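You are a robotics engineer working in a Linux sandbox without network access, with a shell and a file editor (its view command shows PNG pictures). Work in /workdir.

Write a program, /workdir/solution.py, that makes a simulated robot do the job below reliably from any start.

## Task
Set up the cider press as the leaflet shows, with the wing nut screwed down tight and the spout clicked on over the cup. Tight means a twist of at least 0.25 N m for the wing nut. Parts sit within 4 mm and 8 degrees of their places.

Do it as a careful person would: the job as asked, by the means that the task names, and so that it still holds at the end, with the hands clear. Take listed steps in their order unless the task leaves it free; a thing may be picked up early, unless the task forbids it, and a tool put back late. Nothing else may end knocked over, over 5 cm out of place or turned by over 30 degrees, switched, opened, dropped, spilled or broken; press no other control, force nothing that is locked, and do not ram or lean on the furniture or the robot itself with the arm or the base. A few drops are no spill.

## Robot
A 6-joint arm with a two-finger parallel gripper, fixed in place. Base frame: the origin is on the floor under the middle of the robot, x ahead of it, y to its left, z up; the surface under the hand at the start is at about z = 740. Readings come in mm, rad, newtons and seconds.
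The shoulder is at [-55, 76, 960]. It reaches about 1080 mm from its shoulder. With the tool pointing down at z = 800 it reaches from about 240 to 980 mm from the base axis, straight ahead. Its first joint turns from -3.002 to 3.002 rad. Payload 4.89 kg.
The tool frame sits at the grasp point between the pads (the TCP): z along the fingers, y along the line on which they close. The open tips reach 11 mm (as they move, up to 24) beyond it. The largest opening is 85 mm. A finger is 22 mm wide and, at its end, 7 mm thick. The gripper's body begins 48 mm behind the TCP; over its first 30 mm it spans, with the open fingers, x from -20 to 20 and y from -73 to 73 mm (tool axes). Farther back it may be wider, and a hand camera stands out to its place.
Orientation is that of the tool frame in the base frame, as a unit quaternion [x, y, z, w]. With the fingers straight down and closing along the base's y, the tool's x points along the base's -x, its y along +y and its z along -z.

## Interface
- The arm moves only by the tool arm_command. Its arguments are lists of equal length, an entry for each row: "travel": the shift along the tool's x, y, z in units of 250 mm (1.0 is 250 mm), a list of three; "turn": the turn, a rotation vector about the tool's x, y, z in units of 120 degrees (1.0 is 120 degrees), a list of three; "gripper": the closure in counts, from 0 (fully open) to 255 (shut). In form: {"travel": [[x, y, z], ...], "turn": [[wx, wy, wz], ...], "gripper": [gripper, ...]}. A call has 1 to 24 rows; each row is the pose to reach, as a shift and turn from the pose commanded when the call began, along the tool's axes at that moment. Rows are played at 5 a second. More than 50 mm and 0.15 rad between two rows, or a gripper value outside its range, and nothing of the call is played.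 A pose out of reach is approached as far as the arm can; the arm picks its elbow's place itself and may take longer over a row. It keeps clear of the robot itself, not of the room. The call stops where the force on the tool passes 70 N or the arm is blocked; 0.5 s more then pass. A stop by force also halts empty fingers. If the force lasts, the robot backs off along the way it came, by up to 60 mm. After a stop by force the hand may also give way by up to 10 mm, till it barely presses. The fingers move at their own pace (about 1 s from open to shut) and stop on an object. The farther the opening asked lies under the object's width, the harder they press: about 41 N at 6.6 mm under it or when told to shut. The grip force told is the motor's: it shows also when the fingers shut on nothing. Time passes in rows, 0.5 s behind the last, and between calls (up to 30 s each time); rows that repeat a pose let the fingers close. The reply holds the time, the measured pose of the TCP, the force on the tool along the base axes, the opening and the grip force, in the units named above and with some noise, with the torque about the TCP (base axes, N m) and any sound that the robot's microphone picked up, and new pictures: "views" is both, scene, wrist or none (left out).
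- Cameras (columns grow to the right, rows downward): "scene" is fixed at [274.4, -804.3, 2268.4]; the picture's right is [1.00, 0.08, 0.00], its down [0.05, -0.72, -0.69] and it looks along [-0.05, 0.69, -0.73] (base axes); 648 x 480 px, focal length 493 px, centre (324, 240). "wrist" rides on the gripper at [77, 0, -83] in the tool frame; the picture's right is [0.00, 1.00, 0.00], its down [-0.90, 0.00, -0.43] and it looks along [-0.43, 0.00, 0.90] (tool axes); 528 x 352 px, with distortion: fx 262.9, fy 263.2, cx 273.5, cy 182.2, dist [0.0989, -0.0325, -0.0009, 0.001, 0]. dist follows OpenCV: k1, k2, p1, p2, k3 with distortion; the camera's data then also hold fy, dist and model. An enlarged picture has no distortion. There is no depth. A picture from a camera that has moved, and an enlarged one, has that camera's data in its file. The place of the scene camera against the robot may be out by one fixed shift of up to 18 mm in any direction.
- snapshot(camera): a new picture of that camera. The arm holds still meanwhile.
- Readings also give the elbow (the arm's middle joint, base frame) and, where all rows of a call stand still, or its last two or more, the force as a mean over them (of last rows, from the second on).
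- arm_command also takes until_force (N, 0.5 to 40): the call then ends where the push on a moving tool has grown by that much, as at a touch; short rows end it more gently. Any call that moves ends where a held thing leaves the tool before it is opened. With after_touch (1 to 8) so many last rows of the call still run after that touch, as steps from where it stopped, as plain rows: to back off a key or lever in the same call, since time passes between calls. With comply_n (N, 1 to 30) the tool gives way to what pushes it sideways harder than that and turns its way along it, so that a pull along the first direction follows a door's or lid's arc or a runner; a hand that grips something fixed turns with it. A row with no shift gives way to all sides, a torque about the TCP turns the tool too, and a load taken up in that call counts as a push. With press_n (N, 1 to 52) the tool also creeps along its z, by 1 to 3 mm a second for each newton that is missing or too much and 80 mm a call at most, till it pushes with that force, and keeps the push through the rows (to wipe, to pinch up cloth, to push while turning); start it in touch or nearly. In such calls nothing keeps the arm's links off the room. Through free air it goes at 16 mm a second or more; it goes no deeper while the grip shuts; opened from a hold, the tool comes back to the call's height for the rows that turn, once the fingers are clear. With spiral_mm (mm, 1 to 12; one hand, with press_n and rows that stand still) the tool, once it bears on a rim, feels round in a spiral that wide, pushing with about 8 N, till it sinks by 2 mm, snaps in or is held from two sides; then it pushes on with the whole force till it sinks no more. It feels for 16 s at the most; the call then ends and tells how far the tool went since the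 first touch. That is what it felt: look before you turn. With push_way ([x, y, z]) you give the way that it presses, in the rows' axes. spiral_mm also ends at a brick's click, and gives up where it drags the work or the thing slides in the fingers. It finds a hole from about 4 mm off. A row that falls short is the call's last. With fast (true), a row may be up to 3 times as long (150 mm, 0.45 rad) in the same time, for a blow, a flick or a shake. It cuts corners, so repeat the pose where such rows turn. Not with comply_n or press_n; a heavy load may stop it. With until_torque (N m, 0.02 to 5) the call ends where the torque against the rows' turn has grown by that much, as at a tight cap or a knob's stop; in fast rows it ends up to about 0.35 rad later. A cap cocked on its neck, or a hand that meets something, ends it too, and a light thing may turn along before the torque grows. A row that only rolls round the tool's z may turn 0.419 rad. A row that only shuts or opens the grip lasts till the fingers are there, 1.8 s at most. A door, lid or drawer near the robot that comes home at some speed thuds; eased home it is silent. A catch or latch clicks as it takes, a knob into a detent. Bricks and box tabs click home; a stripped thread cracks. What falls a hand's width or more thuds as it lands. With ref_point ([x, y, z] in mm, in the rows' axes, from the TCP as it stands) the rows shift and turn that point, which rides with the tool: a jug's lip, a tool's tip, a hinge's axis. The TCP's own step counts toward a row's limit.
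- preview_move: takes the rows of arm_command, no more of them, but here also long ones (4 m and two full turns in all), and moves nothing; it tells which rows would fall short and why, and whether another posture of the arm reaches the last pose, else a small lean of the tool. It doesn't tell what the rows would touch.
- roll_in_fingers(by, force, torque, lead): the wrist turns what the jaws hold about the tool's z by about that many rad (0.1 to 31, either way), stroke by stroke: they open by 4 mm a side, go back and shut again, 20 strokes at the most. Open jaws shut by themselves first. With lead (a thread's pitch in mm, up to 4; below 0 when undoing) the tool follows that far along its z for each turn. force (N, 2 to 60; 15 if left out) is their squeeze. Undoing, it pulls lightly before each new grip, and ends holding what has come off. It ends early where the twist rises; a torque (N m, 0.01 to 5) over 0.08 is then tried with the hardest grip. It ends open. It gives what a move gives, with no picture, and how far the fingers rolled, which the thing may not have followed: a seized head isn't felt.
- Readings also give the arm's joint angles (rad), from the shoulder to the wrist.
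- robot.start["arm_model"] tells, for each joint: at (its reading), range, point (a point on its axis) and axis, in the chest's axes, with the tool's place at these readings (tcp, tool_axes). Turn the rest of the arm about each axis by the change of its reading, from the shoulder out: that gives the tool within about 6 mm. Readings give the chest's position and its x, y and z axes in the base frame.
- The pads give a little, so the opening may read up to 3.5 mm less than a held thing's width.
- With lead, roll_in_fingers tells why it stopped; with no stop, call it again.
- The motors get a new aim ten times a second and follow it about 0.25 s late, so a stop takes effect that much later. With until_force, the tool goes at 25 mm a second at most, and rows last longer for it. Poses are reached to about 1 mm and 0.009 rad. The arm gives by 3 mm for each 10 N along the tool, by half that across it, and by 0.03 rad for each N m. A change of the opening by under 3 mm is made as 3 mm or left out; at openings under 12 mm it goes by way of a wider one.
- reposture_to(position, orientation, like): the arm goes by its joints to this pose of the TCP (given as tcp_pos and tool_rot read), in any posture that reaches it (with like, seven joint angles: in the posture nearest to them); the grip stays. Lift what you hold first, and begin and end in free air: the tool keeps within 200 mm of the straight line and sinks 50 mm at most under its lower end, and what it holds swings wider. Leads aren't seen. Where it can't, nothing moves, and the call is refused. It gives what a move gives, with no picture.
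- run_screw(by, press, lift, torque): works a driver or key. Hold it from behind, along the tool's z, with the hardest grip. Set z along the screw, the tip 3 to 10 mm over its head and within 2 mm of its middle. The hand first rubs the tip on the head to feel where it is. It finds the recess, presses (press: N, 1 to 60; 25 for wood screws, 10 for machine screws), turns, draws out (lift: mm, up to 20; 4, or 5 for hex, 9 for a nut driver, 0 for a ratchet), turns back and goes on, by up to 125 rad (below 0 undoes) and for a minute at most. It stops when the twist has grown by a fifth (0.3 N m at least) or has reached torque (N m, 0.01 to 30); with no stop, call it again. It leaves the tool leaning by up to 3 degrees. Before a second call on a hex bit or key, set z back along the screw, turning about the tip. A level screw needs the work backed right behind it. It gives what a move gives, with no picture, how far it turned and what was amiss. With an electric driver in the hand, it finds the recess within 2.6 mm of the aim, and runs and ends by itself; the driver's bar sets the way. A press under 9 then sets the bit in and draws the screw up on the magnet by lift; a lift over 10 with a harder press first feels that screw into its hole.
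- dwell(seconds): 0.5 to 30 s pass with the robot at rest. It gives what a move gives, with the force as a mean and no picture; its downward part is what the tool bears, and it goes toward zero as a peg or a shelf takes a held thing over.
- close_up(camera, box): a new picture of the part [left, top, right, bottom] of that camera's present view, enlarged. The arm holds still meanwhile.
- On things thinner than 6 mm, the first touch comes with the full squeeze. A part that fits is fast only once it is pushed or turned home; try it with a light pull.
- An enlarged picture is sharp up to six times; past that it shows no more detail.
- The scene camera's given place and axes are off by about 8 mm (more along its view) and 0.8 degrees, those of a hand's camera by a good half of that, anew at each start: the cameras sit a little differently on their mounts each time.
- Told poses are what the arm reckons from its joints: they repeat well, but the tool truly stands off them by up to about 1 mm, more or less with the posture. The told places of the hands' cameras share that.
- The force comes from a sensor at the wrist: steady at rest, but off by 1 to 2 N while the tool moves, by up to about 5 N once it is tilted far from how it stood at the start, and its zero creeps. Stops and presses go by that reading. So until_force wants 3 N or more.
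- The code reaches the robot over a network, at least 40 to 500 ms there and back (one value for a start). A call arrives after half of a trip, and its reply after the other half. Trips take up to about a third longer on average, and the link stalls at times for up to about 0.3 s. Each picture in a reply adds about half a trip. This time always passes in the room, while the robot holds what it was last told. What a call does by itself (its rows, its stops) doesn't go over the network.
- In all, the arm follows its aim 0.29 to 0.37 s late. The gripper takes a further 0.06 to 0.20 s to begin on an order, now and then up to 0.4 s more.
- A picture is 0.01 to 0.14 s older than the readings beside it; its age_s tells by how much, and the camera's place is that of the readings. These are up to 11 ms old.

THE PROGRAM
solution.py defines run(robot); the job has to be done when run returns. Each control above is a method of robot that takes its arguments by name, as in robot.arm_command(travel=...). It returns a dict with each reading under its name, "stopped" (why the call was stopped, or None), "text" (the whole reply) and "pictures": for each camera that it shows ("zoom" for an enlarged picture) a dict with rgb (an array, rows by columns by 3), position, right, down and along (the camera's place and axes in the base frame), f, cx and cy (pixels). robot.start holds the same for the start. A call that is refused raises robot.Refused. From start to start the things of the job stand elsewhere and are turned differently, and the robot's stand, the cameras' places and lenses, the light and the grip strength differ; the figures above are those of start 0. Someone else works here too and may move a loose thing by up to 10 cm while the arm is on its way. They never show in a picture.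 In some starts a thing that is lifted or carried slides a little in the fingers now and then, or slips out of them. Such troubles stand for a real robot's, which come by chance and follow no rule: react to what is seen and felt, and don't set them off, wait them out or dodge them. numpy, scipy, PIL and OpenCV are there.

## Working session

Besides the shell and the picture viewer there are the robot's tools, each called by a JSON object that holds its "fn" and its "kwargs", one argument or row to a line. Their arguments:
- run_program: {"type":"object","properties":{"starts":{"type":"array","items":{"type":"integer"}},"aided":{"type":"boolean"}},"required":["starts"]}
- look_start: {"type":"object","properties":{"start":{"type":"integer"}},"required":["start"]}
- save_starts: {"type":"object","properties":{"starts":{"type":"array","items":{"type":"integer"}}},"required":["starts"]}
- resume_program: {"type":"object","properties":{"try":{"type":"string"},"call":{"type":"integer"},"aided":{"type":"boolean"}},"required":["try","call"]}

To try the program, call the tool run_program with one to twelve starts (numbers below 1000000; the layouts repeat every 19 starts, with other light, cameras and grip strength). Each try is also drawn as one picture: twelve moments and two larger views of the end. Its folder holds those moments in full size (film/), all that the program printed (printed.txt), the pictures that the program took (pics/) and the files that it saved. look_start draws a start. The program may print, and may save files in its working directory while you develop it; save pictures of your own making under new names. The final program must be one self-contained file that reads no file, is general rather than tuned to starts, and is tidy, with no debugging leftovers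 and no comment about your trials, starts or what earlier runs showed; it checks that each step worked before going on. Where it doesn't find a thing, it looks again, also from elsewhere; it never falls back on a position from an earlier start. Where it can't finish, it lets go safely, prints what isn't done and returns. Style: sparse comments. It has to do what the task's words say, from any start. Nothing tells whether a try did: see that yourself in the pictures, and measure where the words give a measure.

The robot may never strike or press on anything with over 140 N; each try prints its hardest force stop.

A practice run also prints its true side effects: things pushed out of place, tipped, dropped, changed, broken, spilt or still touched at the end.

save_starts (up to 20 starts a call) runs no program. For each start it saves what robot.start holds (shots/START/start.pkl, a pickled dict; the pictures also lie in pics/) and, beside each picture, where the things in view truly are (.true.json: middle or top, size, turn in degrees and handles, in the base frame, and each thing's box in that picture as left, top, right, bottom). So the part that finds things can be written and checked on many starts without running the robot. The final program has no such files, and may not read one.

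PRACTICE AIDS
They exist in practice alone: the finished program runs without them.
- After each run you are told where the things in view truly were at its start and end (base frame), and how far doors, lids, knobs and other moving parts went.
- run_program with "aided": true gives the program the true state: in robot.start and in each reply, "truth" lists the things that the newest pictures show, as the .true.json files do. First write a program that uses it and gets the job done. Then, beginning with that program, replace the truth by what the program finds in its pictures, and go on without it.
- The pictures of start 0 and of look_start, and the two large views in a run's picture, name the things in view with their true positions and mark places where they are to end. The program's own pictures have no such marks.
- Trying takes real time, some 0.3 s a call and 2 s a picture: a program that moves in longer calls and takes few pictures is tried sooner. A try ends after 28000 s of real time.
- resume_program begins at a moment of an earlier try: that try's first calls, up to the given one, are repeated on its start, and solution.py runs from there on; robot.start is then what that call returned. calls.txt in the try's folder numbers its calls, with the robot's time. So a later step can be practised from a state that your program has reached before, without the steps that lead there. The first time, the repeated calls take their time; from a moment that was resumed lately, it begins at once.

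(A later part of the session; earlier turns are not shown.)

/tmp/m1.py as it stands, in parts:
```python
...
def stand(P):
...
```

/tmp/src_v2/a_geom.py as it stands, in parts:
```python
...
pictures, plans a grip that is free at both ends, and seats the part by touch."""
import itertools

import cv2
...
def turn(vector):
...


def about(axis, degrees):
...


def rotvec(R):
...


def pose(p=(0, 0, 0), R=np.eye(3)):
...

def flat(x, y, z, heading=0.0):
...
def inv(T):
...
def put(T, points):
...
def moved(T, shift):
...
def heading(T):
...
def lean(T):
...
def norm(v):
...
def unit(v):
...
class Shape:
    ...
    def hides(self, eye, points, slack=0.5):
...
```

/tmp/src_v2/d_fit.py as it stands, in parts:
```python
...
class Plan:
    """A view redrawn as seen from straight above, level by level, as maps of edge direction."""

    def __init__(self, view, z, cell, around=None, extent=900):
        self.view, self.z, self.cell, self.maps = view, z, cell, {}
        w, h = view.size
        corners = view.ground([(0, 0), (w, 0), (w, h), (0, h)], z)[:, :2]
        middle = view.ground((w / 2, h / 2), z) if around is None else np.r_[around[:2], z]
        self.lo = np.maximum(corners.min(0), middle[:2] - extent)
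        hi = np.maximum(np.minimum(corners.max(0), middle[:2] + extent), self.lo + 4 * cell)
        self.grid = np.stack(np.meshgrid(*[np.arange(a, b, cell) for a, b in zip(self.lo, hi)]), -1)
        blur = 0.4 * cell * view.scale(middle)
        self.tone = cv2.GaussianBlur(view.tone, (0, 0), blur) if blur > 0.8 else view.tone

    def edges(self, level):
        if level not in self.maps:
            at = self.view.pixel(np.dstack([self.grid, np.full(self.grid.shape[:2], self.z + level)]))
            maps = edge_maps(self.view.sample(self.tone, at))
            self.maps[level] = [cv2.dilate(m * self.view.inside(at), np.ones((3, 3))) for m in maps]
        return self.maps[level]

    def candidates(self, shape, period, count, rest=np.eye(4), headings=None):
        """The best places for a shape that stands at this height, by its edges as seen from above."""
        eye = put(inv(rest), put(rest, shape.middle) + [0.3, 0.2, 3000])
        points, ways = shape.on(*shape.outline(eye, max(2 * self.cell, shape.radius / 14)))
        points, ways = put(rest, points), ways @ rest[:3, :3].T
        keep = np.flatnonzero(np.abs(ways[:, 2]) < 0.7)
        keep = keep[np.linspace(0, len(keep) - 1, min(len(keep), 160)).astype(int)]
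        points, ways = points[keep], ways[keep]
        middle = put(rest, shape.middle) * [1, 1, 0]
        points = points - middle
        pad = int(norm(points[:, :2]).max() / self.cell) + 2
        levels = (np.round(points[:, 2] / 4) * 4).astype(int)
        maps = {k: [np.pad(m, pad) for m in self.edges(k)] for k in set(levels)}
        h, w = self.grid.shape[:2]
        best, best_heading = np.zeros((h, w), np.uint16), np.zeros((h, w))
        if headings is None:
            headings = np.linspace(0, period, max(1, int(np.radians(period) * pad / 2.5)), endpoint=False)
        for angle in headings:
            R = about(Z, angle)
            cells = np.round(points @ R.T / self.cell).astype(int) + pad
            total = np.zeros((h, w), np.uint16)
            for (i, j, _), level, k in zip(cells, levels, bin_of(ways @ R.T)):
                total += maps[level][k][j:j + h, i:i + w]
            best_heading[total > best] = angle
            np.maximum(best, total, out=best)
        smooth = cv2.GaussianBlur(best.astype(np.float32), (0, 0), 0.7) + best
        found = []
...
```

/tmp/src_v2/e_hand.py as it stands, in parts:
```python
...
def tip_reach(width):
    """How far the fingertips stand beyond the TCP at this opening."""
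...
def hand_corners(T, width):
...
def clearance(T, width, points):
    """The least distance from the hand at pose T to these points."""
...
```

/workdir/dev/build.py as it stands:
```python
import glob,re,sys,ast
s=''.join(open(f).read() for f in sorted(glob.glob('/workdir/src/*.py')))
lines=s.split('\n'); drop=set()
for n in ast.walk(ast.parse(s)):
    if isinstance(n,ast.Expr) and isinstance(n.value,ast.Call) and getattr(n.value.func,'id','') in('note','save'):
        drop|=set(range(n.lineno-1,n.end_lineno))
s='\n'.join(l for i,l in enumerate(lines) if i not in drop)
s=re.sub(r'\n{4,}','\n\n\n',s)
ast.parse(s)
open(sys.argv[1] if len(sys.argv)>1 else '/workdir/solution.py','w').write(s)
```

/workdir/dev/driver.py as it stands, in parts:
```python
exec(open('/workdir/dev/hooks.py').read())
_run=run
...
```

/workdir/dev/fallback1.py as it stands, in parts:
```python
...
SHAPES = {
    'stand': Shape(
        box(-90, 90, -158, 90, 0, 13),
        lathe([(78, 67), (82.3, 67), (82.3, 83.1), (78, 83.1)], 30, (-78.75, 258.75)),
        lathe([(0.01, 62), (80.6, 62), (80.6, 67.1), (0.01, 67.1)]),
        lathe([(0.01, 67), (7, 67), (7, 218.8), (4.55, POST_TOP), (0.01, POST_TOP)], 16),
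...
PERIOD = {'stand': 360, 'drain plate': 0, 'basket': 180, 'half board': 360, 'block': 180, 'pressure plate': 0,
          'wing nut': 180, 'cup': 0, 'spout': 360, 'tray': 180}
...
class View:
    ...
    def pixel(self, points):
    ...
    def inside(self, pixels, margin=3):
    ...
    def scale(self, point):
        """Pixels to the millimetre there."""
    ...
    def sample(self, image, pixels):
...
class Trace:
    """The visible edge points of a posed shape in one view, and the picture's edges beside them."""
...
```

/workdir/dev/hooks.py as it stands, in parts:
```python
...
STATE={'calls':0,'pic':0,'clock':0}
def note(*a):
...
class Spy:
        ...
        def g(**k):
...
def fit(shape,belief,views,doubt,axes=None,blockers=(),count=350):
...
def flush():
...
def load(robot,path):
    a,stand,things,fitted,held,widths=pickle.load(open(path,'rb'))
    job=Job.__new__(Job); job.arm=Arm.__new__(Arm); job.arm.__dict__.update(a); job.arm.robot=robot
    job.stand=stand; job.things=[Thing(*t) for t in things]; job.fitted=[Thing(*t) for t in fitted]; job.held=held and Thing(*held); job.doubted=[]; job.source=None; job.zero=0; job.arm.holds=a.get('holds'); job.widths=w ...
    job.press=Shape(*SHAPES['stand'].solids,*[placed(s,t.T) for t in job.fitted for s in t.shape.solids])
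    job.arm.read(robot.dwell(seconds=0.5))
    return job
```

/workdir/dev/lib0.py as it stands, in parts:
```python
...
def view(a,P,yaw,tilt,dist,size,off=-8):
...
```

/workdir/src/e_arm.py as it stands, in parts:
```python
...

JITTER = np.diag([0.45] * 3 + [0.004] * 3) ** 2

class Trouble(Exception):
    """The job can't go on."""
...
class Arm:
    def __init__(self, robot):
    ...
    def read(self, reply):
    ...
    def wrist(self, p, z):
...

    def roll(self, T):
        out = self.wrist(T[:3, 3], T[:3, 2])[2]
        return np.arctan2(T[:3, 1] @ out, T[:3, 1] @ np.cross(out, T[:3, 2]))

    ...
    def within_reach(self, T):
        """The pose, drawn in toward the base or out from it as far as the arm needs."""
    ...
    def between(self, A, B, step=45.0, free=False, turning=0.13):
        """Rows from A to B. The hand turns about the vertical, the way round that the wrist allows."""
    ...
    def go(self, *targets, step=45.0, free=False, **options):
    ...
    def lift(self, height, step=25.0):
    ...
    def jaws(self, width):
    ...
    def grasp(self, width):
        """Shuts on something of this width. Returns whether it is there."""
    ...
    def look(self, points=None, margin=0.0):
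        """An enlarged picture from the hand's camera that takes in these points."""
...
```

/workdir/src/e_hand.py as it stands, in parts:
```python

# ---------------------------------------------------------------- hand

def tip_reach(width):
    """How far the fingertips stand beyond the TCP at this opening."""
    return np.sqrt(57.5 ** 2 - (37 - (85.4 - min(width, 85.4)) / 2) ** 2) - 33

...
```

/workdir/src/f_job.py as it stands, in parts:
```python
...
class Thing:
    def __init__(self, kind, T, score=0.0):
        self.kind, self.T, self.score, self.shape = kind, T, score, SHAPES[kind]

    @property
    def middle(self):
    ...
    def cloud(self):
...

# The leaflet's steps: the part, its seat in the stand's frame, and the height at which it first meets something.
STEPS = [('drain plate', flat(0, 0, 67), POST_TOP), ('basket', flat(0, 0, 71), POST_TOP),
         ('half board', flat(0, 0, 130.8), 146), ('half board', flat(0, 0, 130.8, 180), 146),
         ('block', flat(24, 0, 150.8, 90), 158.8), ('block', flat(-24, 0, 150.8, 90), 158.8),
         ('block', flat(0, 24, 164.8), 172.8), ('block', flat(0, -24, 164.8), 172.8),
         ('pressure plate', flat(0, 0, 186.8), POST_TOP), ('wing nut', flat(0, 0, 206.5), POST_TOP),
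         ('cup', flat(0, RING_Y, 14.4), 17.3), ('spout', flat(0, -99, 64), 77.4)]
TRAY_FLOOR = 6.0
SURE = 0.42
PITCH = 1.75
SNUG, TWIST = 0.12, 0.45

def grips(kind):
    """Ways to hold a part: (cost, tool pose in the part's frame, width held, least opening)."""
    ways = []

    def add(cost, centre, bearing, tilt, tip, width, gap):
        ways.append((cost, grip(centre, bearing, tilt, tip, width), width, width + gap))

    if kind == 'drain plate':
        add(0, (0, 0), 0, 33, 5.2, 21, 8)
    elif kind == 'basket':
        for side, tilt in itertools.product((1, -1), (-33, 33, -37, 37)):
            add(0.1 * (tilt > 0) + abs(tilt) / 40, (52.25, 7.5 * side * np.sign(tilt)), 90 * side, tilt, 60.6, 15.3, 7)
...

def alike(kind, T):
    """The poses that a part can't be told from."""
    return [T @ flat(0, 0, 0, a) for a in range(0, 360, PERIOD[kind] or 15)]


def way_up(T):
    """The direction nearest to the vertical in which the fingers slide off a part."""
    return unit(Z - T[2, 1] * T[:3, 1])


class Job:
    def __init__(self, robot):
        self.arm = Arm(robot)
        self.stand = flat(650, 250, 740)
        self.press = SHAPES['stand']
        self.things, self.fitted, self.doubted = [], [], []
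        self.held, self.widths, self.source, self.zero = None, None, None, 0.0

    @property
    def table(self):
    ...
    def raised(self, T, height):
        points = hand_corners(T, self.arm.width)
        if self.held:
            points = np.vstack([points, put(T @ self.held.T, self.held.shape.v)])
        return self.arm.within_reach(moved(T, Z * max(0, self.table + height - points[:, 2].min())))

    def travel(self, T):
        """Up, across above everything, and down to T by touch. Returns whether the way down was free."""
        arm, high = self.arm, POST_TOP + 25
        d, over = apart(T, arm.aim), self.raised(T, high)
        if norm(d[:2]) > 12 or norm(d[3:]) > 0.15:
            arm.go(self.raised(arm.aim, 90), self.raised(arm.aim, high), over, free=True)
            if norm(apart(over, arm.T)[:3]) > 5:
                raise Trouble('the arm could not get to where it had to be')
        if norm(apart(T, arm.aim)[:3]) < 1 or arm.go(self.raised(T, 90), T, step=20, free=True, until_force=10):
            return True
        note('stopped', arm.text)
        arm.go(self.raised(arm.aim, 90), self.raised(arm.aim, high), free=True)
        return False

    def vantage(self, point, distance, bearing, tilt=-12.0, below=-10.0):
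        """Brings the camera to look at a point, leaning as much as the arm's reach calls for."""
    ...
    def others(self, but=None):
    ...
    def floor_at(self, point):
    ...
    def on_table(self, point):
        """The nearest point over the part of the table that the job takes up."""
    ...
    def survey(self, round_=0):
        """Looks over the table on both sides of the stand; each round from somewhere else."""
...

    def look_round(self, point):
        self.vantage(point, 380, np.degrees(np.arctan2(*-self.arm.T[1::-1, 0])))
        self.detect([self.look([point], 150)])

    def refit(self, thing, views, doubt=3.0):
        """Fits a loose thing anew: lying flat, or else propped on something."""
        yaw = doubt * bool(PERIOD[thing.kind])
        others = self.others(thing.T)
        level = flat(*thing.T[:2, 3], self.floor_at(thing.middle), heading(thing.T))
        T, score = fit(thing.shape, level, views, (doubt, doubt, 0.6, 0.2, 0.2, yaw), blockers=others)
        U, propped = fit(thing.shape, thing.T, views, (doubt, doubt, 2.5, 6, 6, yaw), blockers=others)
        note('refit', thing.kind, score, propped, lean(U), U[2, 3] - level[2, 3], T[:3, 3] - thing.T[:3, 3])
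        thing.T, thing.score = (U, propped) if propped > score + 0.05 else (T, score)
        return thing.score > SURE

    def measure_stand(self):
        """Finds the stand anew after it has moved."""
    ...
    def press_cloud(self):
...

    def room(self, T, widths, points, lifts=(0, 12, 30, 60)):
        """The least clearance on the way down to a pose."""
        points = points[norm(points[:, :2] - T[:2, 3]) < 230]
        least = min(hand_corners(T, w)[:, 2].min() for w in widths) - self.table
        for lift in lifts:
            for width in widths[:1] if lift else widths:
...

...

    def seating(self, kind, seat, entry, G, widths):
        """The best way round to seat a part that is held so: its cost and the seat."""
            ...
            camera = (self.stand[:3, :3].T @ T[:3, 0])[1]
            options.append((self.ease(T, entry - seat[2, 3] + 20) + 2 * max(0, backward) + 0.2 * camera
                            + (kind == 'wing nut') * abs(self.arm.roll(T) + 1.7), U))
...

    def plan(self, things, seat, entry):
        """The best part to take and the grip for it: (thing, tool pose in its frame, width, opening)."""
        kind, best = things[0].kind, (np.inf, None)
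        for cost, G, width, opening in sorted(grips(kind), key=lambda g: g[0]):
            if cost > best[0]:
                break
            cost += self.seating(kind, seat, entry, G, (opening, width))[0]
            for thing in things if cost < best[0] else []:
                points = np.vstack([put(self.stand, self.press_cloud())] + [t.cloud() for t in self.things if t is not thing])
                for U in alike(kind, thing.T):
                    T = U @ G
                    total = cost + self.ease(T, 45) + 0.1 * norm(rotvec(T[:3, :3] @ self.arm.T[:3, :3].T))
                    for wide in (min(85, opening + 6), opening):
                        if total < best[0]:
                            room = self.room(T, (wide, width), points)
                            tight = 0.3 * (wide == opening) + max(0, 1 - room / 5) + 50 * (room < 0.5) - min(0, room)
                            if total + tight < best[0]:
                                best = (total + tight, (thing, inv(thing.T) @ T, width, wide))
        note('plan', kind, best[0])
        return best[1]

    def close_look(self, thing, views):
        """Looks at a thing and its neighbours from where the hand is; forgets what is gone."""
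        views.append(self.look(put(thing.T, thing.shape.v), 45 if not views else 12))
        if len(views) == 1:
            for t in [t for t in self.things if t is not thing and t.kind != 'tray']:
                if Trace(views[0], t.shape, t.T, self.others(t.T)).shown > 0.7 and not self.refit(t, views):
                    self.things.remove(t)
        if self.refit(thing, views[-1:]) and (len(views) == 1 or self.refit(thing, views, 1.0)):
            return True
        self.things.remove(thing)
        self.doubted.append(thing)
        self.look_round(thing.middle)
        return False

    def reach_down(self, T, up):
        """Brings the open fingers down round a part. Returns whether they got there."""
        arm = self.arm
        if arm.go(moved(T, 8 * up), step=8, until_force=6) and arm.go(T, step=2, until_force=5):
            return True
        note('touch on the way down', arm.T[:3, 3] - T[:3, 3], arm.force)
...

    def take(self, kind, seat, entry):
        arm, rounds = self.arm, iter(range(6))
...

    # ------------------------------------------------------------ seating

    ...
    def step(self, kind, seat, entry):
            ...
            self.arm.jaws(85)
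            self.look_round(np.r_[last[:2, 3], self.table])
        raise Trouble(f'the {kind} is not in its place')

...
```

View /tmp/a.png

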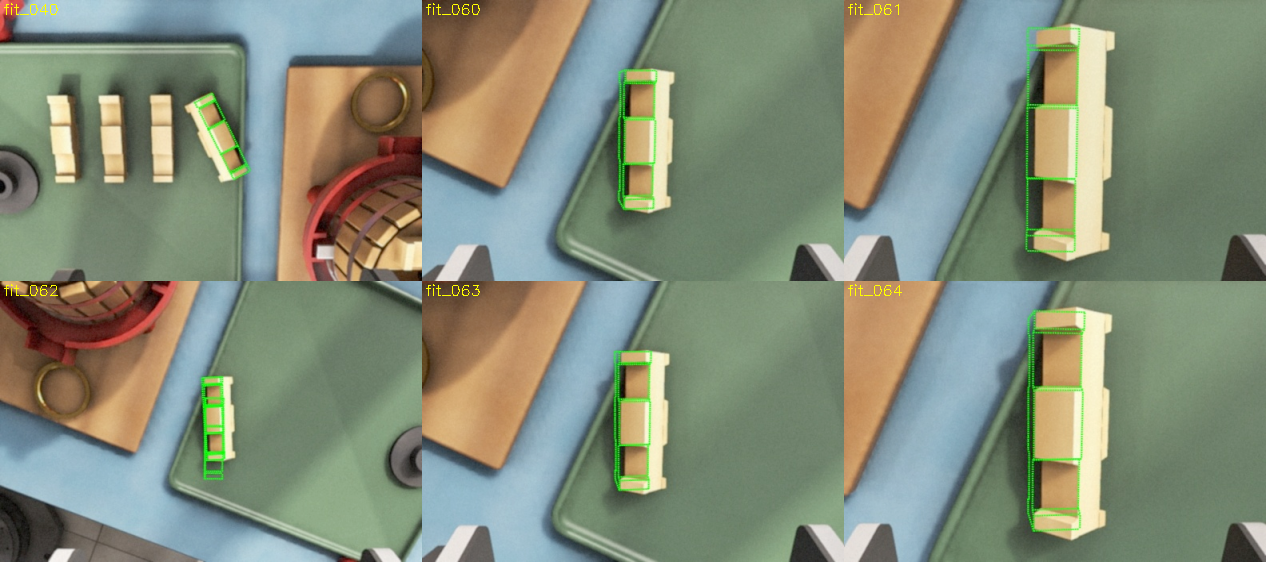

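```bash
cd /workdir; f(){ ls runs/$1/pics/*zoom.png | sed -n $2p; }; python3 dev/sheet.py /tmp/a.png 3 0.8 1 $(f 019_start9 4) $(f 018_start2 4) $(f 019_start8 6) $(f 019_start9 10) $(f 018_start2 10) $(f 019_start8 10); sed -n 1,12p runs/019_start8/notes.txt | cut -c1-200
```

```text
[2 p1] spot stand [596.03 229.36 746.1 ] -44.61 0.62
[4 p2] calibration view 0.68
[7 p3] calibration view 0.66
[9 p4] calibration view 0.69
[11 p5] calibration view 0.7
[15 p6] calibration view 0.43
[15 p6] mount [-0.66  2.82 10.78] [-0.33  0.31  0.16] [602.31 234.69 739.79] -44.85 [0.67 0.67 0.67 0.69 0.69]
[22 p10] found tray [277.74 -43.49   7.  ] 0.56
[22 p10] found tray [-276.94  -41.48    7.  ] 0.55
[22 p10] found basket [-329.74   12.05   43.67] 0.66
[22 p10] found drain plate [-204.62 -100.87   16.8 ] 0.84
[22 p10] found half board [207.14  46.64  20.24] 0.7
```

View /tmp/a.png

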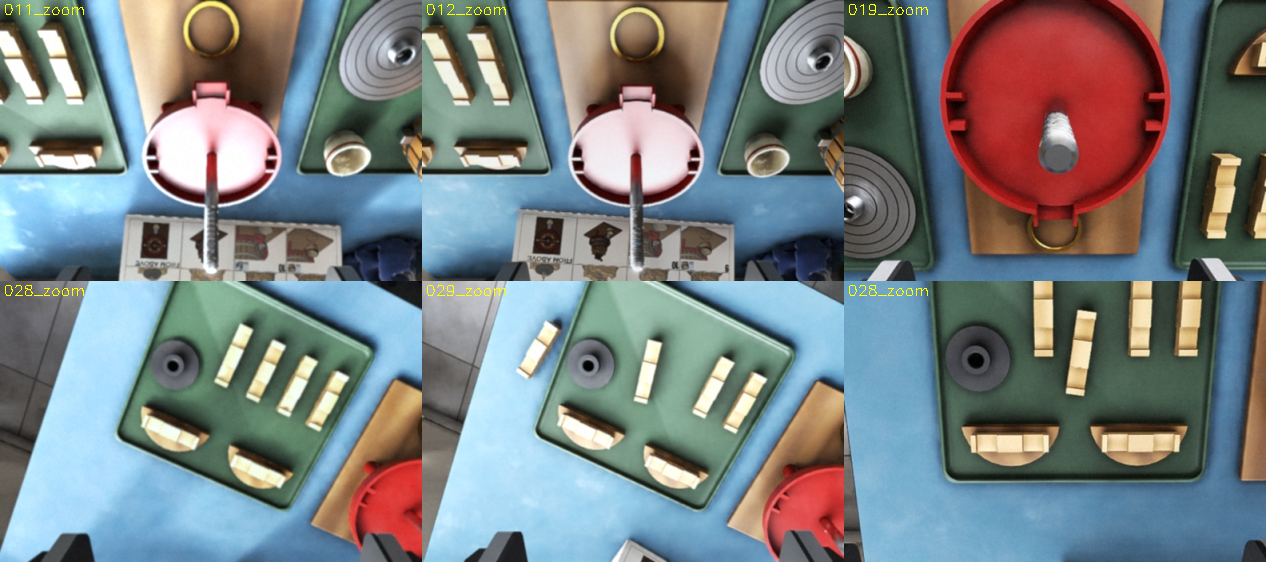

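```bash
cd /workdir; cp -r src dev/src_v1; python3 - <<'E'
import json
d=json.load(open('shots/0/pics/000_scene.true.json'))
for t in d: print(t['name'],t['size'])
import pickle
s=pickle.load(open('shots/0/start.pkl','rb'))
import numpy as np
m=s['arm_model']
for k in m: print(k,np.round(m[k],2).tolist() if not isinstance(m[k],str) else m[k])
E
```

```text
Traceback (most recent call last):
  File "<stdin>", line 3, in <module>
TypeError: string indices must be integers, not 'str'
```

```bash
cd /workdir; python3 - <<'E'
import json
d=json.load(open('shots/0/pics/000_scene.true.json'))
for t in d['things']: print(t['name'],t['size'])
import pickle
s=pickle.load(open('shots/0/start.pkl','rb'))
import numpy as np
m=s['arm_model']
for k in m: print(k,np.round(m[k],2).tolist() if not isinstance(m[k],str) else m[k])
E
```

```text
cider press stand [180.0, 248.0, 224.0]
drain plate [122.0, 122.0, 20.0]
apple pulp basket [148.0, 119.0, 75.0]
half board [104.0, 44.0, 28.0]
half board [104.0, 44.0, 28.0]
press block [82.0, 18.0, 22.0]
press block [82.0, 18.0, 22.0]
press block [82.0, 18.0, 22.0]
press block [82.0, 18.0, 22.0]
pressure plate [66.0, 64.0, 20.0]
cider cup [55.0, 54.0, 40.0]
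wing nut [74.0, 27.0, 29.0]
juice spout [28.0, 36.0, 24.0]
painted tray [290.0, 270.0, 14.0]
coffee jug [129.0, 90.0, 150.0]
at [0.98, 0.23, 0.0, 1.5, 1.73, 1.57, 0.99]
range [[-2.97, 2.97], [-1.66, 1.95], [0.0, 0.0], [0.03, 2.86], [-1.15, 4.76], [-2.97, 2.97], [-3.05, 3.05]]
point [[60.0, 0.0, 0.0], [-55.0, 76.3, 0.0], [-55.0, 76.3, 0.0], [106.9, 83.3, 414.2], [321.0, 405.9, 353.0], [215.2, 476.2, 353.0], [270.4, 559.4, 252.8]]
axis [[0.0, 0.0, 1.0], [-0.83, 0.55, 0.0], [0.0, 0.0, 0.0], [-0.83, 0.55, 0.0], [0.83, -0.55, 0.0], [-0.55, -0.83, 0.0], [-0.0, -0.0, -1.0]]Traceback (most recent call last):
  File "<stdin>", line 8, in <module>
    return _wrapfunc(a, 'round', decimals=decimals, out=out)
    return _wrapit(obj, method, *args, **kwds)
    result = getattr(arr, method)(*args, **kwds)
numpy._core._exceptions._UFuncOutputCastingError: Cannot cast ufunc 'multiply' output from dtype('float64') to dtype('bool') with casting rule 'same_kind'
```

```bash
cd /workdir; python3 - <<'E'
p='src/d_fit.py'; s=open(p).read()
s=s.replace('''    def __init__(self, view, z, cell, around=None, extent=900):
        self.view, self.z, self.cell, self.maps = view, z, cell, {}
''','''    def __init__(self, view, z, cell, around=None, extent=900, known=()):
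        self.view, self.z, self.cell, self.maps = view, z, cell, {}
        self.weight = np.ones(view.tone.shape[:2], np.float32)
        for shape, T in known:
            width = max(2, round(1.5 * view.scale(T[:3, 3])))
            for i, j in view.pixel(put(T, Trace(view, shape, T, count=3000).points)):
                cv2.circle(self.weight, (round(i), round(j)), width, 0.4, -1)
''')
s=s.replace('''            self.maps[level] = [cv2.dilate(m * self.view.inside(at), np.ones((3, 3))) for m in maps]
''','''            weight = self.view.sample(self.weight, at) * self.view.inside(at)
            self.maps[level] = [cv2.dilate((m * weight).astype(np.uint8), np.ones((3, 3))) for m in maps]
''')
s=s.replace('''    """A view redrawn as seen from straight above, level by level, as maps of edge direction."""''','''    """A view redrawn as seen from straight above, level by level, as maps of edge direction.
    The edges of known things count less."""''')
s=s.replace("def candidates(self, shape, period, count, rest=np.eye(4), headings=None):","def candidates(self, shape, period, count, rest=np.eye(4)):")
s=s.replace('''        if headings is None:
            headings = np.linspace(0, period, max(1, int(np.radians(period) * pad / 2.5)), endpoint=False)
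        for angle in headings:
''','''        for angle in np.linspace(0, period, max(1, int(np.radians(period) * pad / 2.5)), endpoint=False):
''')
open(p,'w').write(s)

p='src/e_arm.py'; s=open(p).read()
s=s.replace('''    def roll(self, T):''','''    def knuckles(self, T):
        """The middles of the two wrist housings."""
        w, _, out = self.wrist(T[:3, 3], T[:3, 2])
        return self.base + [w, w - self.link * out]

    def roll(self, T):''')
s=s.replace("JITTER = np","KNUCKLE = 65.0\nJITTER = np")
open(p,'w').write(s)

p='src/e_hand.py'; s=open(p).read()
s+='''

def grips(kind):
'''
j=open('src/f_job.py').read()
a,b=j.index("def grips(kind):"),j.index("def alike(")
s=s[:-len("def grips(kind):\n")]+j[a:b]
j=j[:a]+j[b:]
a,b=j.index("def way_up("),j.index("class Job:")
j=j[:a]+j[b:]
s+='''# Where the jaws can close on a part that lies any way up: the middle, the direction and the width.
SPANS = {
    'drain plate': [((0, 0, 13), Y, 21), ((52, 0, 2), Z, 4)],
    'basket': [((0, 57, 66), Y, 5.8), ((0, -57, 66), Y, 5.8)],
    'half board': [((x, 24, 20), Y, 18.1) for x in (0, -24, 24)]
    + [((0, 30.3, 6.8), Y, 44.3), ((0, 24, 22), X, 80.5), ((0, 24, 14), Z, 28), ((0, 44, 6.8), Z, 13.6)],
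    'block': [((x, 0, 11), Y, 18.1) for x in (0, -24, 24)] + [((0, 0, 11), X, 82.3), ((0, 0, 11), Z, 22)],
    'pressure plate': [((0, 0, 14), Y, 28.1), ((0, 0, 3.5), Y, 66.2), ((25, 0, 3.5), Z, 7)],
    'wing nut': [((0, 0, 10), Y, 28.3), ((0, 0, 24), X, 74.4), ((0, 0, 10), Z, 20), ((27, 0, 19), Y, 7.1), ((-27, 0, 19), Y, 7.1)],
    'cup': [((0, 0, 28), Y, 55.2), ((0, 0, 20), Z, 40)],
    'spout': [((0, 7, 13), X, 28), ((0, 7, 12), Z, 24)],
}


def loose_grips(kind):
    """Every way to close the jaws on one of a part's spans: (cost, tool pose in its frame, width held)."""
    for (centre, across, width), spin in itertools.product(SPANS[kind], [0] if PERIOD[kind] else range(0, 360, 20)):
        for angle, side, depth in itertools.product(range(0, 360, 10), (1, -1), (2.5, 6, 10)):
            y, z = side * across, about(across, angle) @ np.roll(across, 1)
            G = pose(centre + (depth - tip_reach(width)) * z, np.column_stack([np.cross(y, z), y, z]))
            yield 0.5 * (width > 78) + 0.3 * (depth < 5), flat(0, 0, 0, spin) @ G, width


def way_up(T):
    """The direction nearest to the vertical in which the fingers slide off a part and keep it in view."""
    angle = np.clip(np.arctan2(T[2, 0], -T[2, 2]), -0.74, 0.74)
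    return T[:3, :3] @ [np.sin(angle), 0, -np.cos(angle)]


def set_down_lean(shape, G, opening):
    """How to lean the tool so that a part held so meets the table first and as nearly upright as may be.
    Returns the cost of it and the tool's pose over a level floor at zero."""
    a, b = np.radians(np.mgrid[-64:65:4, -48:49:6].reshape(2, -1))
    down = np.c_[np.sin(a) * np.cos(b), np.sin(b), np.cos(a) * np.cos(b)]
    points = put(inv(G), shape.v)
    height = (points @ down.T).max(0)
    clear = (height - (hand_corners(np.eye(4), opening) @ down.T).max(0) > 1.5) & (down[:, 2] > STEEPEST)
    left = np.degrees(np.arccos(np.clip(-down @ G[2, :3], -1, 1)))
    cost = np.where(clear, left / 15 + 2 * (left > 32) + np.arccos(down[:, 2]) ** 2, np.inf)
    best = cost.argmin()
    R = np.diag([-1.0, 1, -1]) @ turn(unit(np.cross(down[best], Z)) * np.arccos(down[best, 2]))
    return cost[best], pose(Z * height[best] - R @ put(inv(G), shape.middle) * [1, 1, 0], R)
'''
s=s.replace("# ---------------------------------------------------------------- hand\n","# ---------------------------------------------------------------- hand\n\nSTEEPEST = np.cos(np.radians(65))\n\n")
open(p,'w').write(s)

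s=j
s=s.replace('''        self.kind, self.T, self.score, self.shape = kind, T, score, SHAPES[kind]
''','''        self.kind, self.T, self.score, self.shape = kind, T, score, SHAPES[kind]
        self.examined = False
''')
s=s.replace("SURE = 0.42\n","SURE, GOOD = 0.42, 0.58\n")
s=s.replace('''class Job:''','''def rests(kind):
    """The ways up in which a fallen part may lie, each with its lowest point at zero."""
    for tipped in range(0, {'basket': 37, 'block': 91}.get(kind, 181), 18):
        n = max(1, round(PERIOD[kind] * np.sin(np.radians(tipped)) / 20))
        for spin in np.arange(n) * PERIOD[kind] / n:
            R = about(X, tipped) @ about(Z, spin)
            yield pose(-Z * (SHAPES[kind].v @ R[2]).min(), R)


class Job:''')
s=s.replace('''        points = hand_corners(T, self.arm.width)
        if self.held:''','''        points = np.vstack([hand_corners(T, self.arm.width), self.arm.knuckles(T) - KNUCKLE * Z])
        if self.held:''')
s=s.replace('''            arm.go(self.raised(arm.aim, 90), self.raised(arm.aim, high), over, free=True)
            if norm''','''            across = arm.between(self.raised(arm.aim, high), over, 130, turning=0.37)
            arm.go(self.raised(arm.aim, 90), *[self.raised(U, high) for U in (arm.aim, *across)], free=True)
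            if norm''')
a,b=s.index("    def look_round("),s.index("    def refit(")
s=s[:a]+'''    def buried(self, thing):
        """Whether a find would lie inside the table or something else."""
        points = thing.cloud()[::7]
        inner = thing.middle + 0.85 * (points - thing.middle)
        under = points[:, 2] < self.floor_at(thing.middle) - 1
        for shape, T in self.others():
            if norm(put(T, shape.middle) - thing.middle) < shape.radius + thing.shape.radius:
                under |= shape.hides(put(inv(T), thing.middle + 3000 * Z), put(inv(T), inner), 3)
        return under.mean() > 0.35 or points[:, 2].min() < self.table - 5

    def sightings(self, kind, point, margin):
        """Poses, any way up, in which a part may lie near a point, as seen from three sides; the best first."""
        shape, views = SHAPES[kind], []
        for bearing, tilt in ((90, -12), (90, 15), (170 if put(inv(self.stand), point)[0] < 0 else 10, 15)):
            self.vantage(point, 400, heading(self.stand) + bearing, tilt)
            views.append(self.look([point], margin))
        keep(self, kind, point, margin, views)
        return self.sight(kind, point, margin, views)

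    def sight(self, kind, point, margin, views):
        shape = SHAPES[kind]
        z = max(self.floor_at(point), point[2] - 15)
        cell = max(1.2, margin / 75)
        plan = Plan(views[0], z, cell, point, 1.3 * margin, [(self.press, self.stand)] + [(t.shape, t.T) for t in self.things])
        guesses = [Thing(kind, T, merit - put(rest, shape.middle)[2] / 300) for rest in rests(kind)
                   for T, merit in plan.candidates(shape, 360 if rest[2, 2] < 1 else PERIOD[kind], 3, rest)]
        found = []
        for guess in itertools.islice((t for t in sorted(guesses, key=lambda t: -t.score) if not self.buried(t)), 24):
            ray = unit(views[0].eye - guess.middle)
            frame = pose(guess.middle, turn(np.cross(Z, ray)))
            T = fit(shape, guess.T, views, (cell, cell, 12, 7, 7, 4), frame, self.others())[0]
            found.append(Thing(kind, *fit(shape, T, views, (1, 1, 2, 3, 3, 2), pose(put(T, shape.middle)), self.others())))
        found = [t for t in found if not self.buried(t) and norm(self.on_table(t.middle) - t.middle) < 1]
        found.sort(key=lambda t: -t.score)
        note('sightings', kind, margin, *[(put(inv(self.stand), t.middle).round(), round(lean(t.T)), round(t.score, 2)) for t in found[:4]])
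        return found

    def examine(self, kind, point):
        """Looks closely at where a part seems to be. Returns whether it is there."""
        found = self.sightings(kind, point, SHAPES[kind].radius + 22)
        if found and found[0].score > SURE + 0.05:
            found[0].examined = True
            self.things.append(found[0])
            note('EXAMINED', kind, put(inv(self.stand), found[0].middle), lean(found[0].T), found[0].score)
            return True
        return False

    def hunt(self, kind, site):
        """Looks round a site for a part that has fallen or been moved. Returns whether it was found."""
        found = [t for t in self.sightings(kind, site, 150) if t.score > SURE - 0.1]
        found = found[:1] + [t for t in found if norm(t.middle - found[0].middle) > 30][:1]
        return any(self.examine(kind, t.middle) for t in found)

    def sites(self, point):
        """Where something that was last seen at this point may have come down."""
        top = max([80] + [put(t.T, t.shape.v)[:, 2].max() for t in self.fitted])
        near = norm(point[:2] - self.stand[:2, 3]) < 150 and point[2] > self.table + 60
        on_press = [put(self.stand, [0, 0, z]) for z in sorted({top + 10, 85})[::-1]] if near else []
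        below = [self.on_table(np.r_[point[:2], self.table + 15])]
        return on_press + below if norm(point[:2] - self.stand[:2, 3]) < 50 else below + on_press

    def searches(self, kind):
        """One search after another for a part whose place isn't known."""
        last = [t.middle for t in self.doubted if t.kind == kind][-1:]
        for site in self.sites(*last) if last else []:
            yield self.hunt(kind, site)
        yield self.survey(0)
        yield self.survey(1)
        grid = [put(self.stand, [x, y, 15]) for x in (-340, -120, 120, 330, 500) for y in (-150, 70)]
        for site in sorted(grid, key=lambda p: norm(p - last[0]) if last else 0):
            yield self.hunt(kind, self.on_table(site))
        for round_ in range(2, 6):
            yield self.survey(round_)

'''+s[b:]
s=s.replace('''        thing.T, thing.score = (U, propped) if propped > score + 0.05 else (T, score)
''','''        lies_flat = lean(thing.T) < 12 and thing.T[2, 3] - level[2, 3] < 7 and score > propped - 0.05
        thing.T, thing.score = (T, score) if lies_flat else (U, propped)
''')
s=s.replace('''        U, propped = fit(thing.shape, thing.T, views, (doubt, doubt, 2.5, 6, 6, yaw), blockers=others)
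''','''        loose = (1.5, 1.5, 1.5, 2.5, 2.5, 2.5) if thing.examined else (doubt, doubt, 2.5, 6, 6, yaw)
        U, propped = fit(thing.shape, thing.T, views, loose, pose(thing.middle), others)
''')
a,b=s.index("    def room(self"),s.index("    def seating(")
s=s[:a]+'''    def obstacles(self, but):
        return np.vstack([put(self.stand, self.press_cloud())] + [t.cloud() for t in self.things if t is not but])

    def room(self, T, widths, points, up=Z):
        """The least clearance on the way down to a pose."""
        least = min(hand_corners(T, w)[:, 2].min() for w in widths) - self.table
        for knuckle in self.arm.knuckles(T):
            least = min(least, norm(points[::5] - knuckle).min() - KNUCKLE, knuckle[2] - self.table - KNUCKLE - 20)
        points = points[norm(points[:, :2] - T[:2, 3]) < 230]
        for k, shift in enumerate((0 * up, 12 * up, 30 * up, 60 * up, 120 * up, 120 * up + 60 * Z)):
            for width in widths[:1] if k else widths:
                if least > 0:
                    least = min(least, clearance(moved(T, shift), width, points))
        return least

    def ease(self, T, shift):
        """A cost for how near a pose is to the arm's limits and its wrist to what stands round the table."""
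        spare = min(self.arm.spare(T), self.arm.spare(moved(T, shift)))
        if spare < 0 or -T[2, 2] < STEEPEST:
            return np.inf
        beyond = max(norm(np.clip(self.stand[:3, :3].T @ (p - self.on_table(p)), [-1e3, 0, 0], [0, 1e3, 0]))
                     for p in self.arm.knuckles(T))
        return max(0, 1 - spare / 25) + 4 * max(0, abs(self.arm.roll(T)) - 2.4) + (beyond / 30) ** 2

'''+s[b:]
s=s.replace("self.ease(T, entry - seat[2, 3] + 20)","self.ease(T, (entry - seat[2, 3] + 20) * Z)")
a,b=s.index("    def plan(self"),s.index("    def reach_down(")
s=s[:a]+'''    def plan(self, things, seat, entry):
        """The best part to take and the grip for it. One that can't go straight to its seat is set aside first."""
        kind, best = things[0].kind, (np.inf, None)
        for cost, G, width, opening in sorted(grips(kind), key=lambda g: g[0]):
            if cost > best[0]:
                break
            cost += self.seating(kind, seat, entry, G, (opening, width))[0]
            for thing in things if cost < best[0] else []:
                points = self.obstacles(thing)
                for U in alike(kind, thing.T):
                    T = U @ G
                    total = cost + self.ease(T, 45 * way_up(T)) + 0.1 * norm(rotvec(T[:3, :3] @ self.arm.T[:3, :3].T))
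                    for wide in (min(85, opening + 6), opening):
                        if total < best[0]:
                            room = self.room(T, (wide, width), points, way_up(T))
                            tight = 0.3 * (wide == opening) + max(0, 1 - room / 5) + 50 * (room < 0.5) - min(0, room)
                            if total + tight < best[0]:
                                best = (total + tight, Choice(thing, inv(thing.T) @ T, width, wide, None))
        note('plan', kind, best[0])
        return best[1] if best[0] < 12 else self.plan_aside(things[0]) or best[1]

    def free_spots(self, thing):
        """The roomiest places on the trays."""
        spots = [put(t.T, [x, y, TRAY_FLOOR]) for t in self.things if t.kind == 'tray' for x in (-60, 0, 60) for y in (-55, 0, 55)]
        spots = spots or [np.r_[thing.middle[:2], self.floor_at(thing.middle)]]
        points = np.vstack([put(T, shape.v) for shape, T in self.others(thing.T)])
        room = [min(150, norm((points - p)[:, :2]).min()) - norm(p - thing.middle) / 50 for p in spots]
        return [spots[i] for i in np.argsort(room)[::-1][:3]]

    def plan_aside(self, thing):
        """A grip with which a fallen part can be set down on a free spot, as nearly upright as may be."""
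        points, spots, options, best = self.obstacles(thing), self.free_spots(thing), [], (np.inf, None)
        for cost, G, width in loose_grips(thing.kind):
            T, opening = thing.T @ G, min(85, width + 12)
            if -T[2, 2] > STEEPEST and hand_corners(T, opening)[:, 2].min() > self.floor_at(thing.middle):
                righting, U = set_down_lean(thing.shape, G, opening)
                options.append((cost + righting + np.arccos(-T[2, 2]) ** 2 + self.ease(T, 45 * way_up(T)), G, width, opening, U))
        for cost, G, width, opening, U in sorted(options, key=lambda o: o[0]):
            if cost >= best[0]:
                break
            T = thing.T @ G
            room = self.room(T, (opening, width), points, way_up(T))
            cost += max(0, 1 - room / 4)
            sliding = [moved(G, thing.T[:3, :3].T @ way_up(T) * s) for s in (0, 10, 25)]
            if cost >= best[0] or room < 0.7 or clearance(G, width + 2, thing.shape.cloud()) < 0.5 or min(
                    clearance(S, opening, thing.shape.cloud()) for S in sliding) < 1:
                continue
            ends = [flat(*spot, angle) @ U for spot in spots for angle in range(0, 360, 30)]
            for ease, end in sorted(((self.ease(V, 60 * Z), V) for V in ends), key=lambda e: e[0]):
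                if cost + ease < best[0] and self.room(end, (opening, width), points, way_up(end)) > 1:
                    best = (cost + ease, Choice(thing, G, width, opening, end))
        note('PLAN ASIDE', thing.kind, best[0], len(options), best[1] and (best[1].width, round(lean(best[1].aside @ inv(best[1].G)))))
        return best[1]

    def close_look(self, thing, views):
        """Looks at a thing and its neighbours from where the hand is; forgets what isn't as it was."""
        views.append(self.look(put(thing.T, thing.shape.v), 45 if not views else 12))
        if len(views) == 1:
            for t in [t for t in self.things if t is not thing and t.kind != 'tray']:
                if Trace(views[0], t.shape, t.T, self.others(t.T)).shown > 0.7 and not self.refit(t, views):
                    self.forget(t)
        if self.refit(thing, views[-1:]) and (thing.score > GOOD or thing.examined or thing.kind == 'basket'):
            if len(views) == 1 or self.refit(thing, views, 1.0):
                return True
        self.forget(thing)
        if not self.examine(thing.kind, thing.middle):
            self.hunt(thing.kind, thing.middle)
        return False

    def forget(self, thing):
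        self.things.remove(thing)
        self.doubted.append(thing)

'''+s[b:]
a,b=s.index("    def take(self"),s.index("    # ------------------------------------------------------------ seating")
s=s[:a]+'''    def pick(self, things, seat, entry):
        """One try at lifting one of these parts. Returns the choice if it is in the hand."""
        arm, views = self.arm, []
        for looking in (True, False):
            choice = self.plan(things, seat, entry)
            if not choice:
                raise Trouble(f'there is no way to grip the {things[0].kind}')
            things, T = [choice.thing], choice.thing.T @ choice.G
            up = way_up(T)
            there = self.travel(arm.within_reach(moved(T, 120 * up)))
            there = there and (looking or arm.go(moved(T, 45 * up), step=20, free=True, until_force=8))
            if not there:
                arm.lift(40)
                self.measure_stand()
            if not there or not self.close_look(choice.thing, views):
                return None
        T = choice.thing.T @ choice.G
        arm.jaws(choice.opening)
        arm.go(moved(T, 45 * up))
        if not self.reach_down(T, up):
            return None
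        got = arm.grasp(choice.width)
        note('gripped', arm.width, arm.squeeze, arm.force, arm.T[:3, 3] - T[:3, 3])
        if not got:
            arm.jaws(choice.opening)
            arm.go(moved(T, 45 * up), step=15)
            return None
        self.things.remove(choice.thing)
        self.held, self.source = Thing(choice.thing.kind, inv(choice.G)), T
        self.widths = (grips(self.held.kind)[0][3] if choice.aside is None else choice.opening, choice.width)
        arm.lift(40, step=10)
        note('lifted', arm.width, arm.squeeze, arm.force, arm.moment)
        return choice

    def set_aside(self, T):
        """Puts the held part down by touch and sees how it has come to lie."""
        arm, held = self.arm, self.held
        if self.travel(moved(T, 20 * Z)):
            arm.go(moved(T, -8 * Z), step=2, until_force=4)
        middle = put(arm.T @ held.T, held.shape.middle)
        arm.jaws(self.widths[0])
        self.held = None
        arm.go(moved(arm.aim, 60 * way_up(arm.aim)), step=10, free=True)
        arm.jaws(85)
        self.doubted.append(Thing(held.kind, pose(middle - held.shape.middle)))
        self.examine(held.kind, np.r_[middle[:2], self.floor_at(middle) + 15])

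    def take(self, kind, seat, entry):
        searches, tries = self.searches(kind), 0
        while tries < 12:
            self.arm.jaws(85)
            things = [t for t in self.things if t.kind == kind]
            if not things:
                if next(searches, 'none left') == 'none left':
                    raise Trouble(f'the {kind} was not found')
                continue
            tries += 1
            choice = self.pick([t for t in things if t.examined] or things, seat, entry)
            if choice and choice.aside is None:
                return
            if choice:
                self.set_aside(choice.aside)
                searches = self.searches(kind)
        raise Trouble(f'the {kind} could not be taken')

'''+s[b:]
s=s.replace('''            self.look_round(np.r_[last[:2, 3], self.table])
''','''            self.doubted.append(Thing(kind, last))
            any(self.hunt(kind, site) for site in self.sites(self.doubted[-1].middle))
''')
s=s.replace("# The leaflet's steps:","# A part to take, the tool's pose in its frame, the width held, the opening, and where the tool sets it aside.\nChoice = collections.namedtuple('Choice', 'thing G width opening aside')\n# The leaflet's steps:")
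open('src/f_job.py','w').write(s)
p='src/a_geom.py'; s=open(p).read()
s=s.replace("import itertools\n","import collections\nimport itertools\n")
open(p,'w').write(s)
p='dev/hooks.py'; s=open(p).read()
s+='''
def keep(job,kind,point,margin,views):
    pickle.dump((kind,point,margin,[(v.rgb,v.T,v.f,v.c) for v in views],job.stand,[(t.kind,t.T) for t in job.things],[(t.kind,t.T) for t in job.fitted],job.arm.T),open('sight_%03d.pkl'%STATE['pic'],'wb'))
_examine=Job.examine
def examine(self,kind,point):
    seen=[]; old=self.sight
    def sight(*a):
        f=old(*a); seen.append((a[-1],f)); return f
    self.sight=sight
    try: r=_examine(self,kind,point)
    finally: del self.sight
    views,found=seen[0]; ims=[]
    for v in views:
        im=(255*(v.rgb/255.)**0.8).astype(np.uint8)[...,::-1].copy()
        for t in found[:1]:
            for p in v.pixel(put(t.T,Trace(v,t.shape,t.T,self.others(t.T),count=600).points)): cv2.circle(im,tuple(np.round(p*8).astype(int)),4,(0,255,0) if r else (0,0,255),-1,cv2.LINE_AA,3)
            cv2.putText(im,'%d %s %.2f lean %d'%(STATE['pic'],kind,t.score,lean(t.T)),(5,25),0,0.8,(0,255,255),2)
        ims.append(im)
    cv2.imwrite('exam_%03d.jpg'%STATE['pic'],np.hstack(ims))
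    return r
Job.examine=examine
'''
s=s.replace("job.doubted=[]; job.source=None;","job.doubted=[]; job.source=None; job.arm.__dict__.setdefault('holds',None);")
open(p,'w').write(s)
p='dev/build.py'; s=open(p).read()
s=s.replace("in('note','save')","in('note','save','keep')")
open(p,'w').write(s)
E
cat > solution.py <<'E'
exec(open('/workdir/dev/hooks.py').read())
def run(robot):
    job=load(Spy(robot),'/workdir/runs/019_start3/slip172.pkl')
    job.arm.jaws(85)
    t=time.time()
    job.hunt('block',put(job.stand,[162,-89,15])); print(time.time()-t)
    job.step(*STEPS[len(job.fitted)])
    flush()
E
python3 -c "exec(open('/workdir/dev/hooks.py').read())"
```

```text
(no output)
```

{"fn": "resume_program", "kwargs": {
  "try": "019_start3",
  "call": 172
}}

```text
start 3: the program ran to its end; ended at 404 s after 40 calls; force stops 0; side effects: none; picture: runs/021_start3/film.png
truly, at the start (base frame, mm): cider press stand middle [755.0, 246.0, 852.0], turned -45.0 degrees; drain plate middle [562.0, 343.0, 756.0], turned -45.0 degrees; apple pulp basket middle [553.0, 511.0, 783.0], turned -45.0 degrees; half board middle [959.0, 158.0, 760.0], turned -45.0 degrees; half board middle [1055.0, 61.0, 760.0], turned -45.0 degrees; press block middle [832.0, 92.0, 757.0], turned 45.0 degrees; press block middle [865.0, 58.0, 757.0], turned 45.0 degrees; press block middle [899.0, 24.0, 757.0], turned 45.0 degrees; press block middle [933.0, -10.0, 757.0], turned 45.0 degrees; pressure plate middle [1013.0, -26.0, 756.0], turned -45.0 degrees; cider cup middle [670.0, 423.0, 766.0], turned -45.0 degrees; wing nut middle [899.0, -127.0, 757.0], turned -11.0 degrees; juice spout middle [435.0, 473.0, 758.0], turned 145.0 degrees; painted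 tray middle [554.0, 434.0, 747.0], turned -45.0 degrees
truly, at the end (base frame, mm): cider press stand middle [755.0, 246.0, 852.0], turned -45.0 degrees; drain plate middle [780.0, 271.0, 818.0], turned -61.0 degrees; apple pulp basket middle [781.0, 270.0, 849.0], turned -45.0 degrees; half board middle [801.0, 292.0, 885.0], turned -45.0 degrees; half board middle [758.0, 250.0, 885.0], turned 136.0 degrees; press block middle [796.0, 254.0, 902.0], turned 46.0 degrees; press block middle [865.0, 58.0, 757.0], turned 45.0 degrees; press block middle [899.0, 24.0, 757.0], turned 45.0 degrees; press block middle [933.0, -10.0, 757.0], turned 45.0 degrees; pressure plate middle [1013.0, -26.0, 756.0], turned -45.0 degrees; cider cup middle [670.0, 423.0, 766.0], turned -45.0 degrees; wing nut middle [899.0, -127.0, 757.0], turned -11.0 degrees; juice spout middle [435.0, 473.0, 758.0], turned 145.0 degrees; cider press leaflet middle [999.0, 464.0, 873.0], turned -49.0 degrees; painted tray middle [943.0, 45.0, 747.0], turned -45.0 degrees; painted tray middle [554.0, 434.0, 747.0], turned -45.0 degrees
[15 p6] EXAMINED block [157.78 -90.04  19.93] 42.59 0.67
16.362425804138184
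```

```bash
cd /workdir; cut -c1-330 runs/021_start3/notes.txt; ls runs/021_start3/*.jpg
```

```text
[8 p3] sightings block 150 (array([158., -90.,  19.]), 45, 0.74) (array([158., -90.,  19.]), 45, 0.74) (array([158., -90.,  19.]), 45, 0.74) (array([158., -90.,  19.]), 45, 0.74)
[15 p6] sightings block 65.55 (array([158., -90.,  20.]), 43, 0.67) (array([158., -90.,  20.]), 43, 0.67) (array([158., -90.,  20.]), 43, 0.67) (array([158., -90.,  20.]), 43, 0.67)
[15 p6] EXAMINED block [157.78 -90.04  19.93] 42.59 0.67
[16 p6] plan block 2.09
[19 p7] refit pressure plate 0.62 0.66 1.46 0.65 [ 1.89 -0.05 -0.1 ]
[19 p7] refit block 0.62 0.79 3.71 1.38 [-0.11  0.38 -0.64]
[19 p7] refit block 0.62 0.76 3.06 1.19 [-0.44  0.36  0.04]
[19 p7] refit block 0.57 0.74 4.34 0.41 [-0.15  0.06 -0.04]
[19 p7] refit block 0.33 0.65 42.66 6.96 [-9.15  3.42 -6.21]
[19 p7] plan block 1.79
[21 p8] refit block 0.27 0.79 42.81 7.04 [-5.28  0.35 -7.08]
[21 p8] refit block 0.25 0.71 43.0 7.13 [-0.61  0.99 -7.25]
[26 p8] gripped 17.8 23.5 [1.4 0.  1.8] [-0.31  0.28 -0.  ]
[27 p8] lifted 17.8 23.7 [0.9 0.1 0.7] [-0.04  0.17 -0.05]
[30 p9] held [-0.45 -0.17  0.39] [0.21 0.16 0.05] [0.63 0.66 0.64]
[31 p10] stand [-0.32  0.41  0.05] 0.22 0.49
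[31 p10] off [ 0.22  0.86 -0.05] [-0.23  0.07  0.26]
[33 p10] lower 11.0 [ 0.53  0.19 11.04] [ 0.  -0.3 -0.2] False
[34 p10] lower 3 [-0.17  0.29  3.34] [ 0.  -0.6  0.4] False
[35 p10] lower -3 [-0.07  0.19  0.94] [ 0.  -0.4  1.7] True
[40 p11] seated block [-0.57  0.7   1.06] [1.18 0.8  0.45] 0.65 0.52
runs/021_start3/exam_006.jpg
runs/021_start3/fit_003.jpg
runs/021_start3/fit_006.jpg
runs/021_start3/fit_007.jpg
runs/021_start3/fit_008.jpg
runs/021_start3/fit_009.jpg
runs/021_start3/fit_010.jpg
runs/021_start3/fit_011.jpg
```

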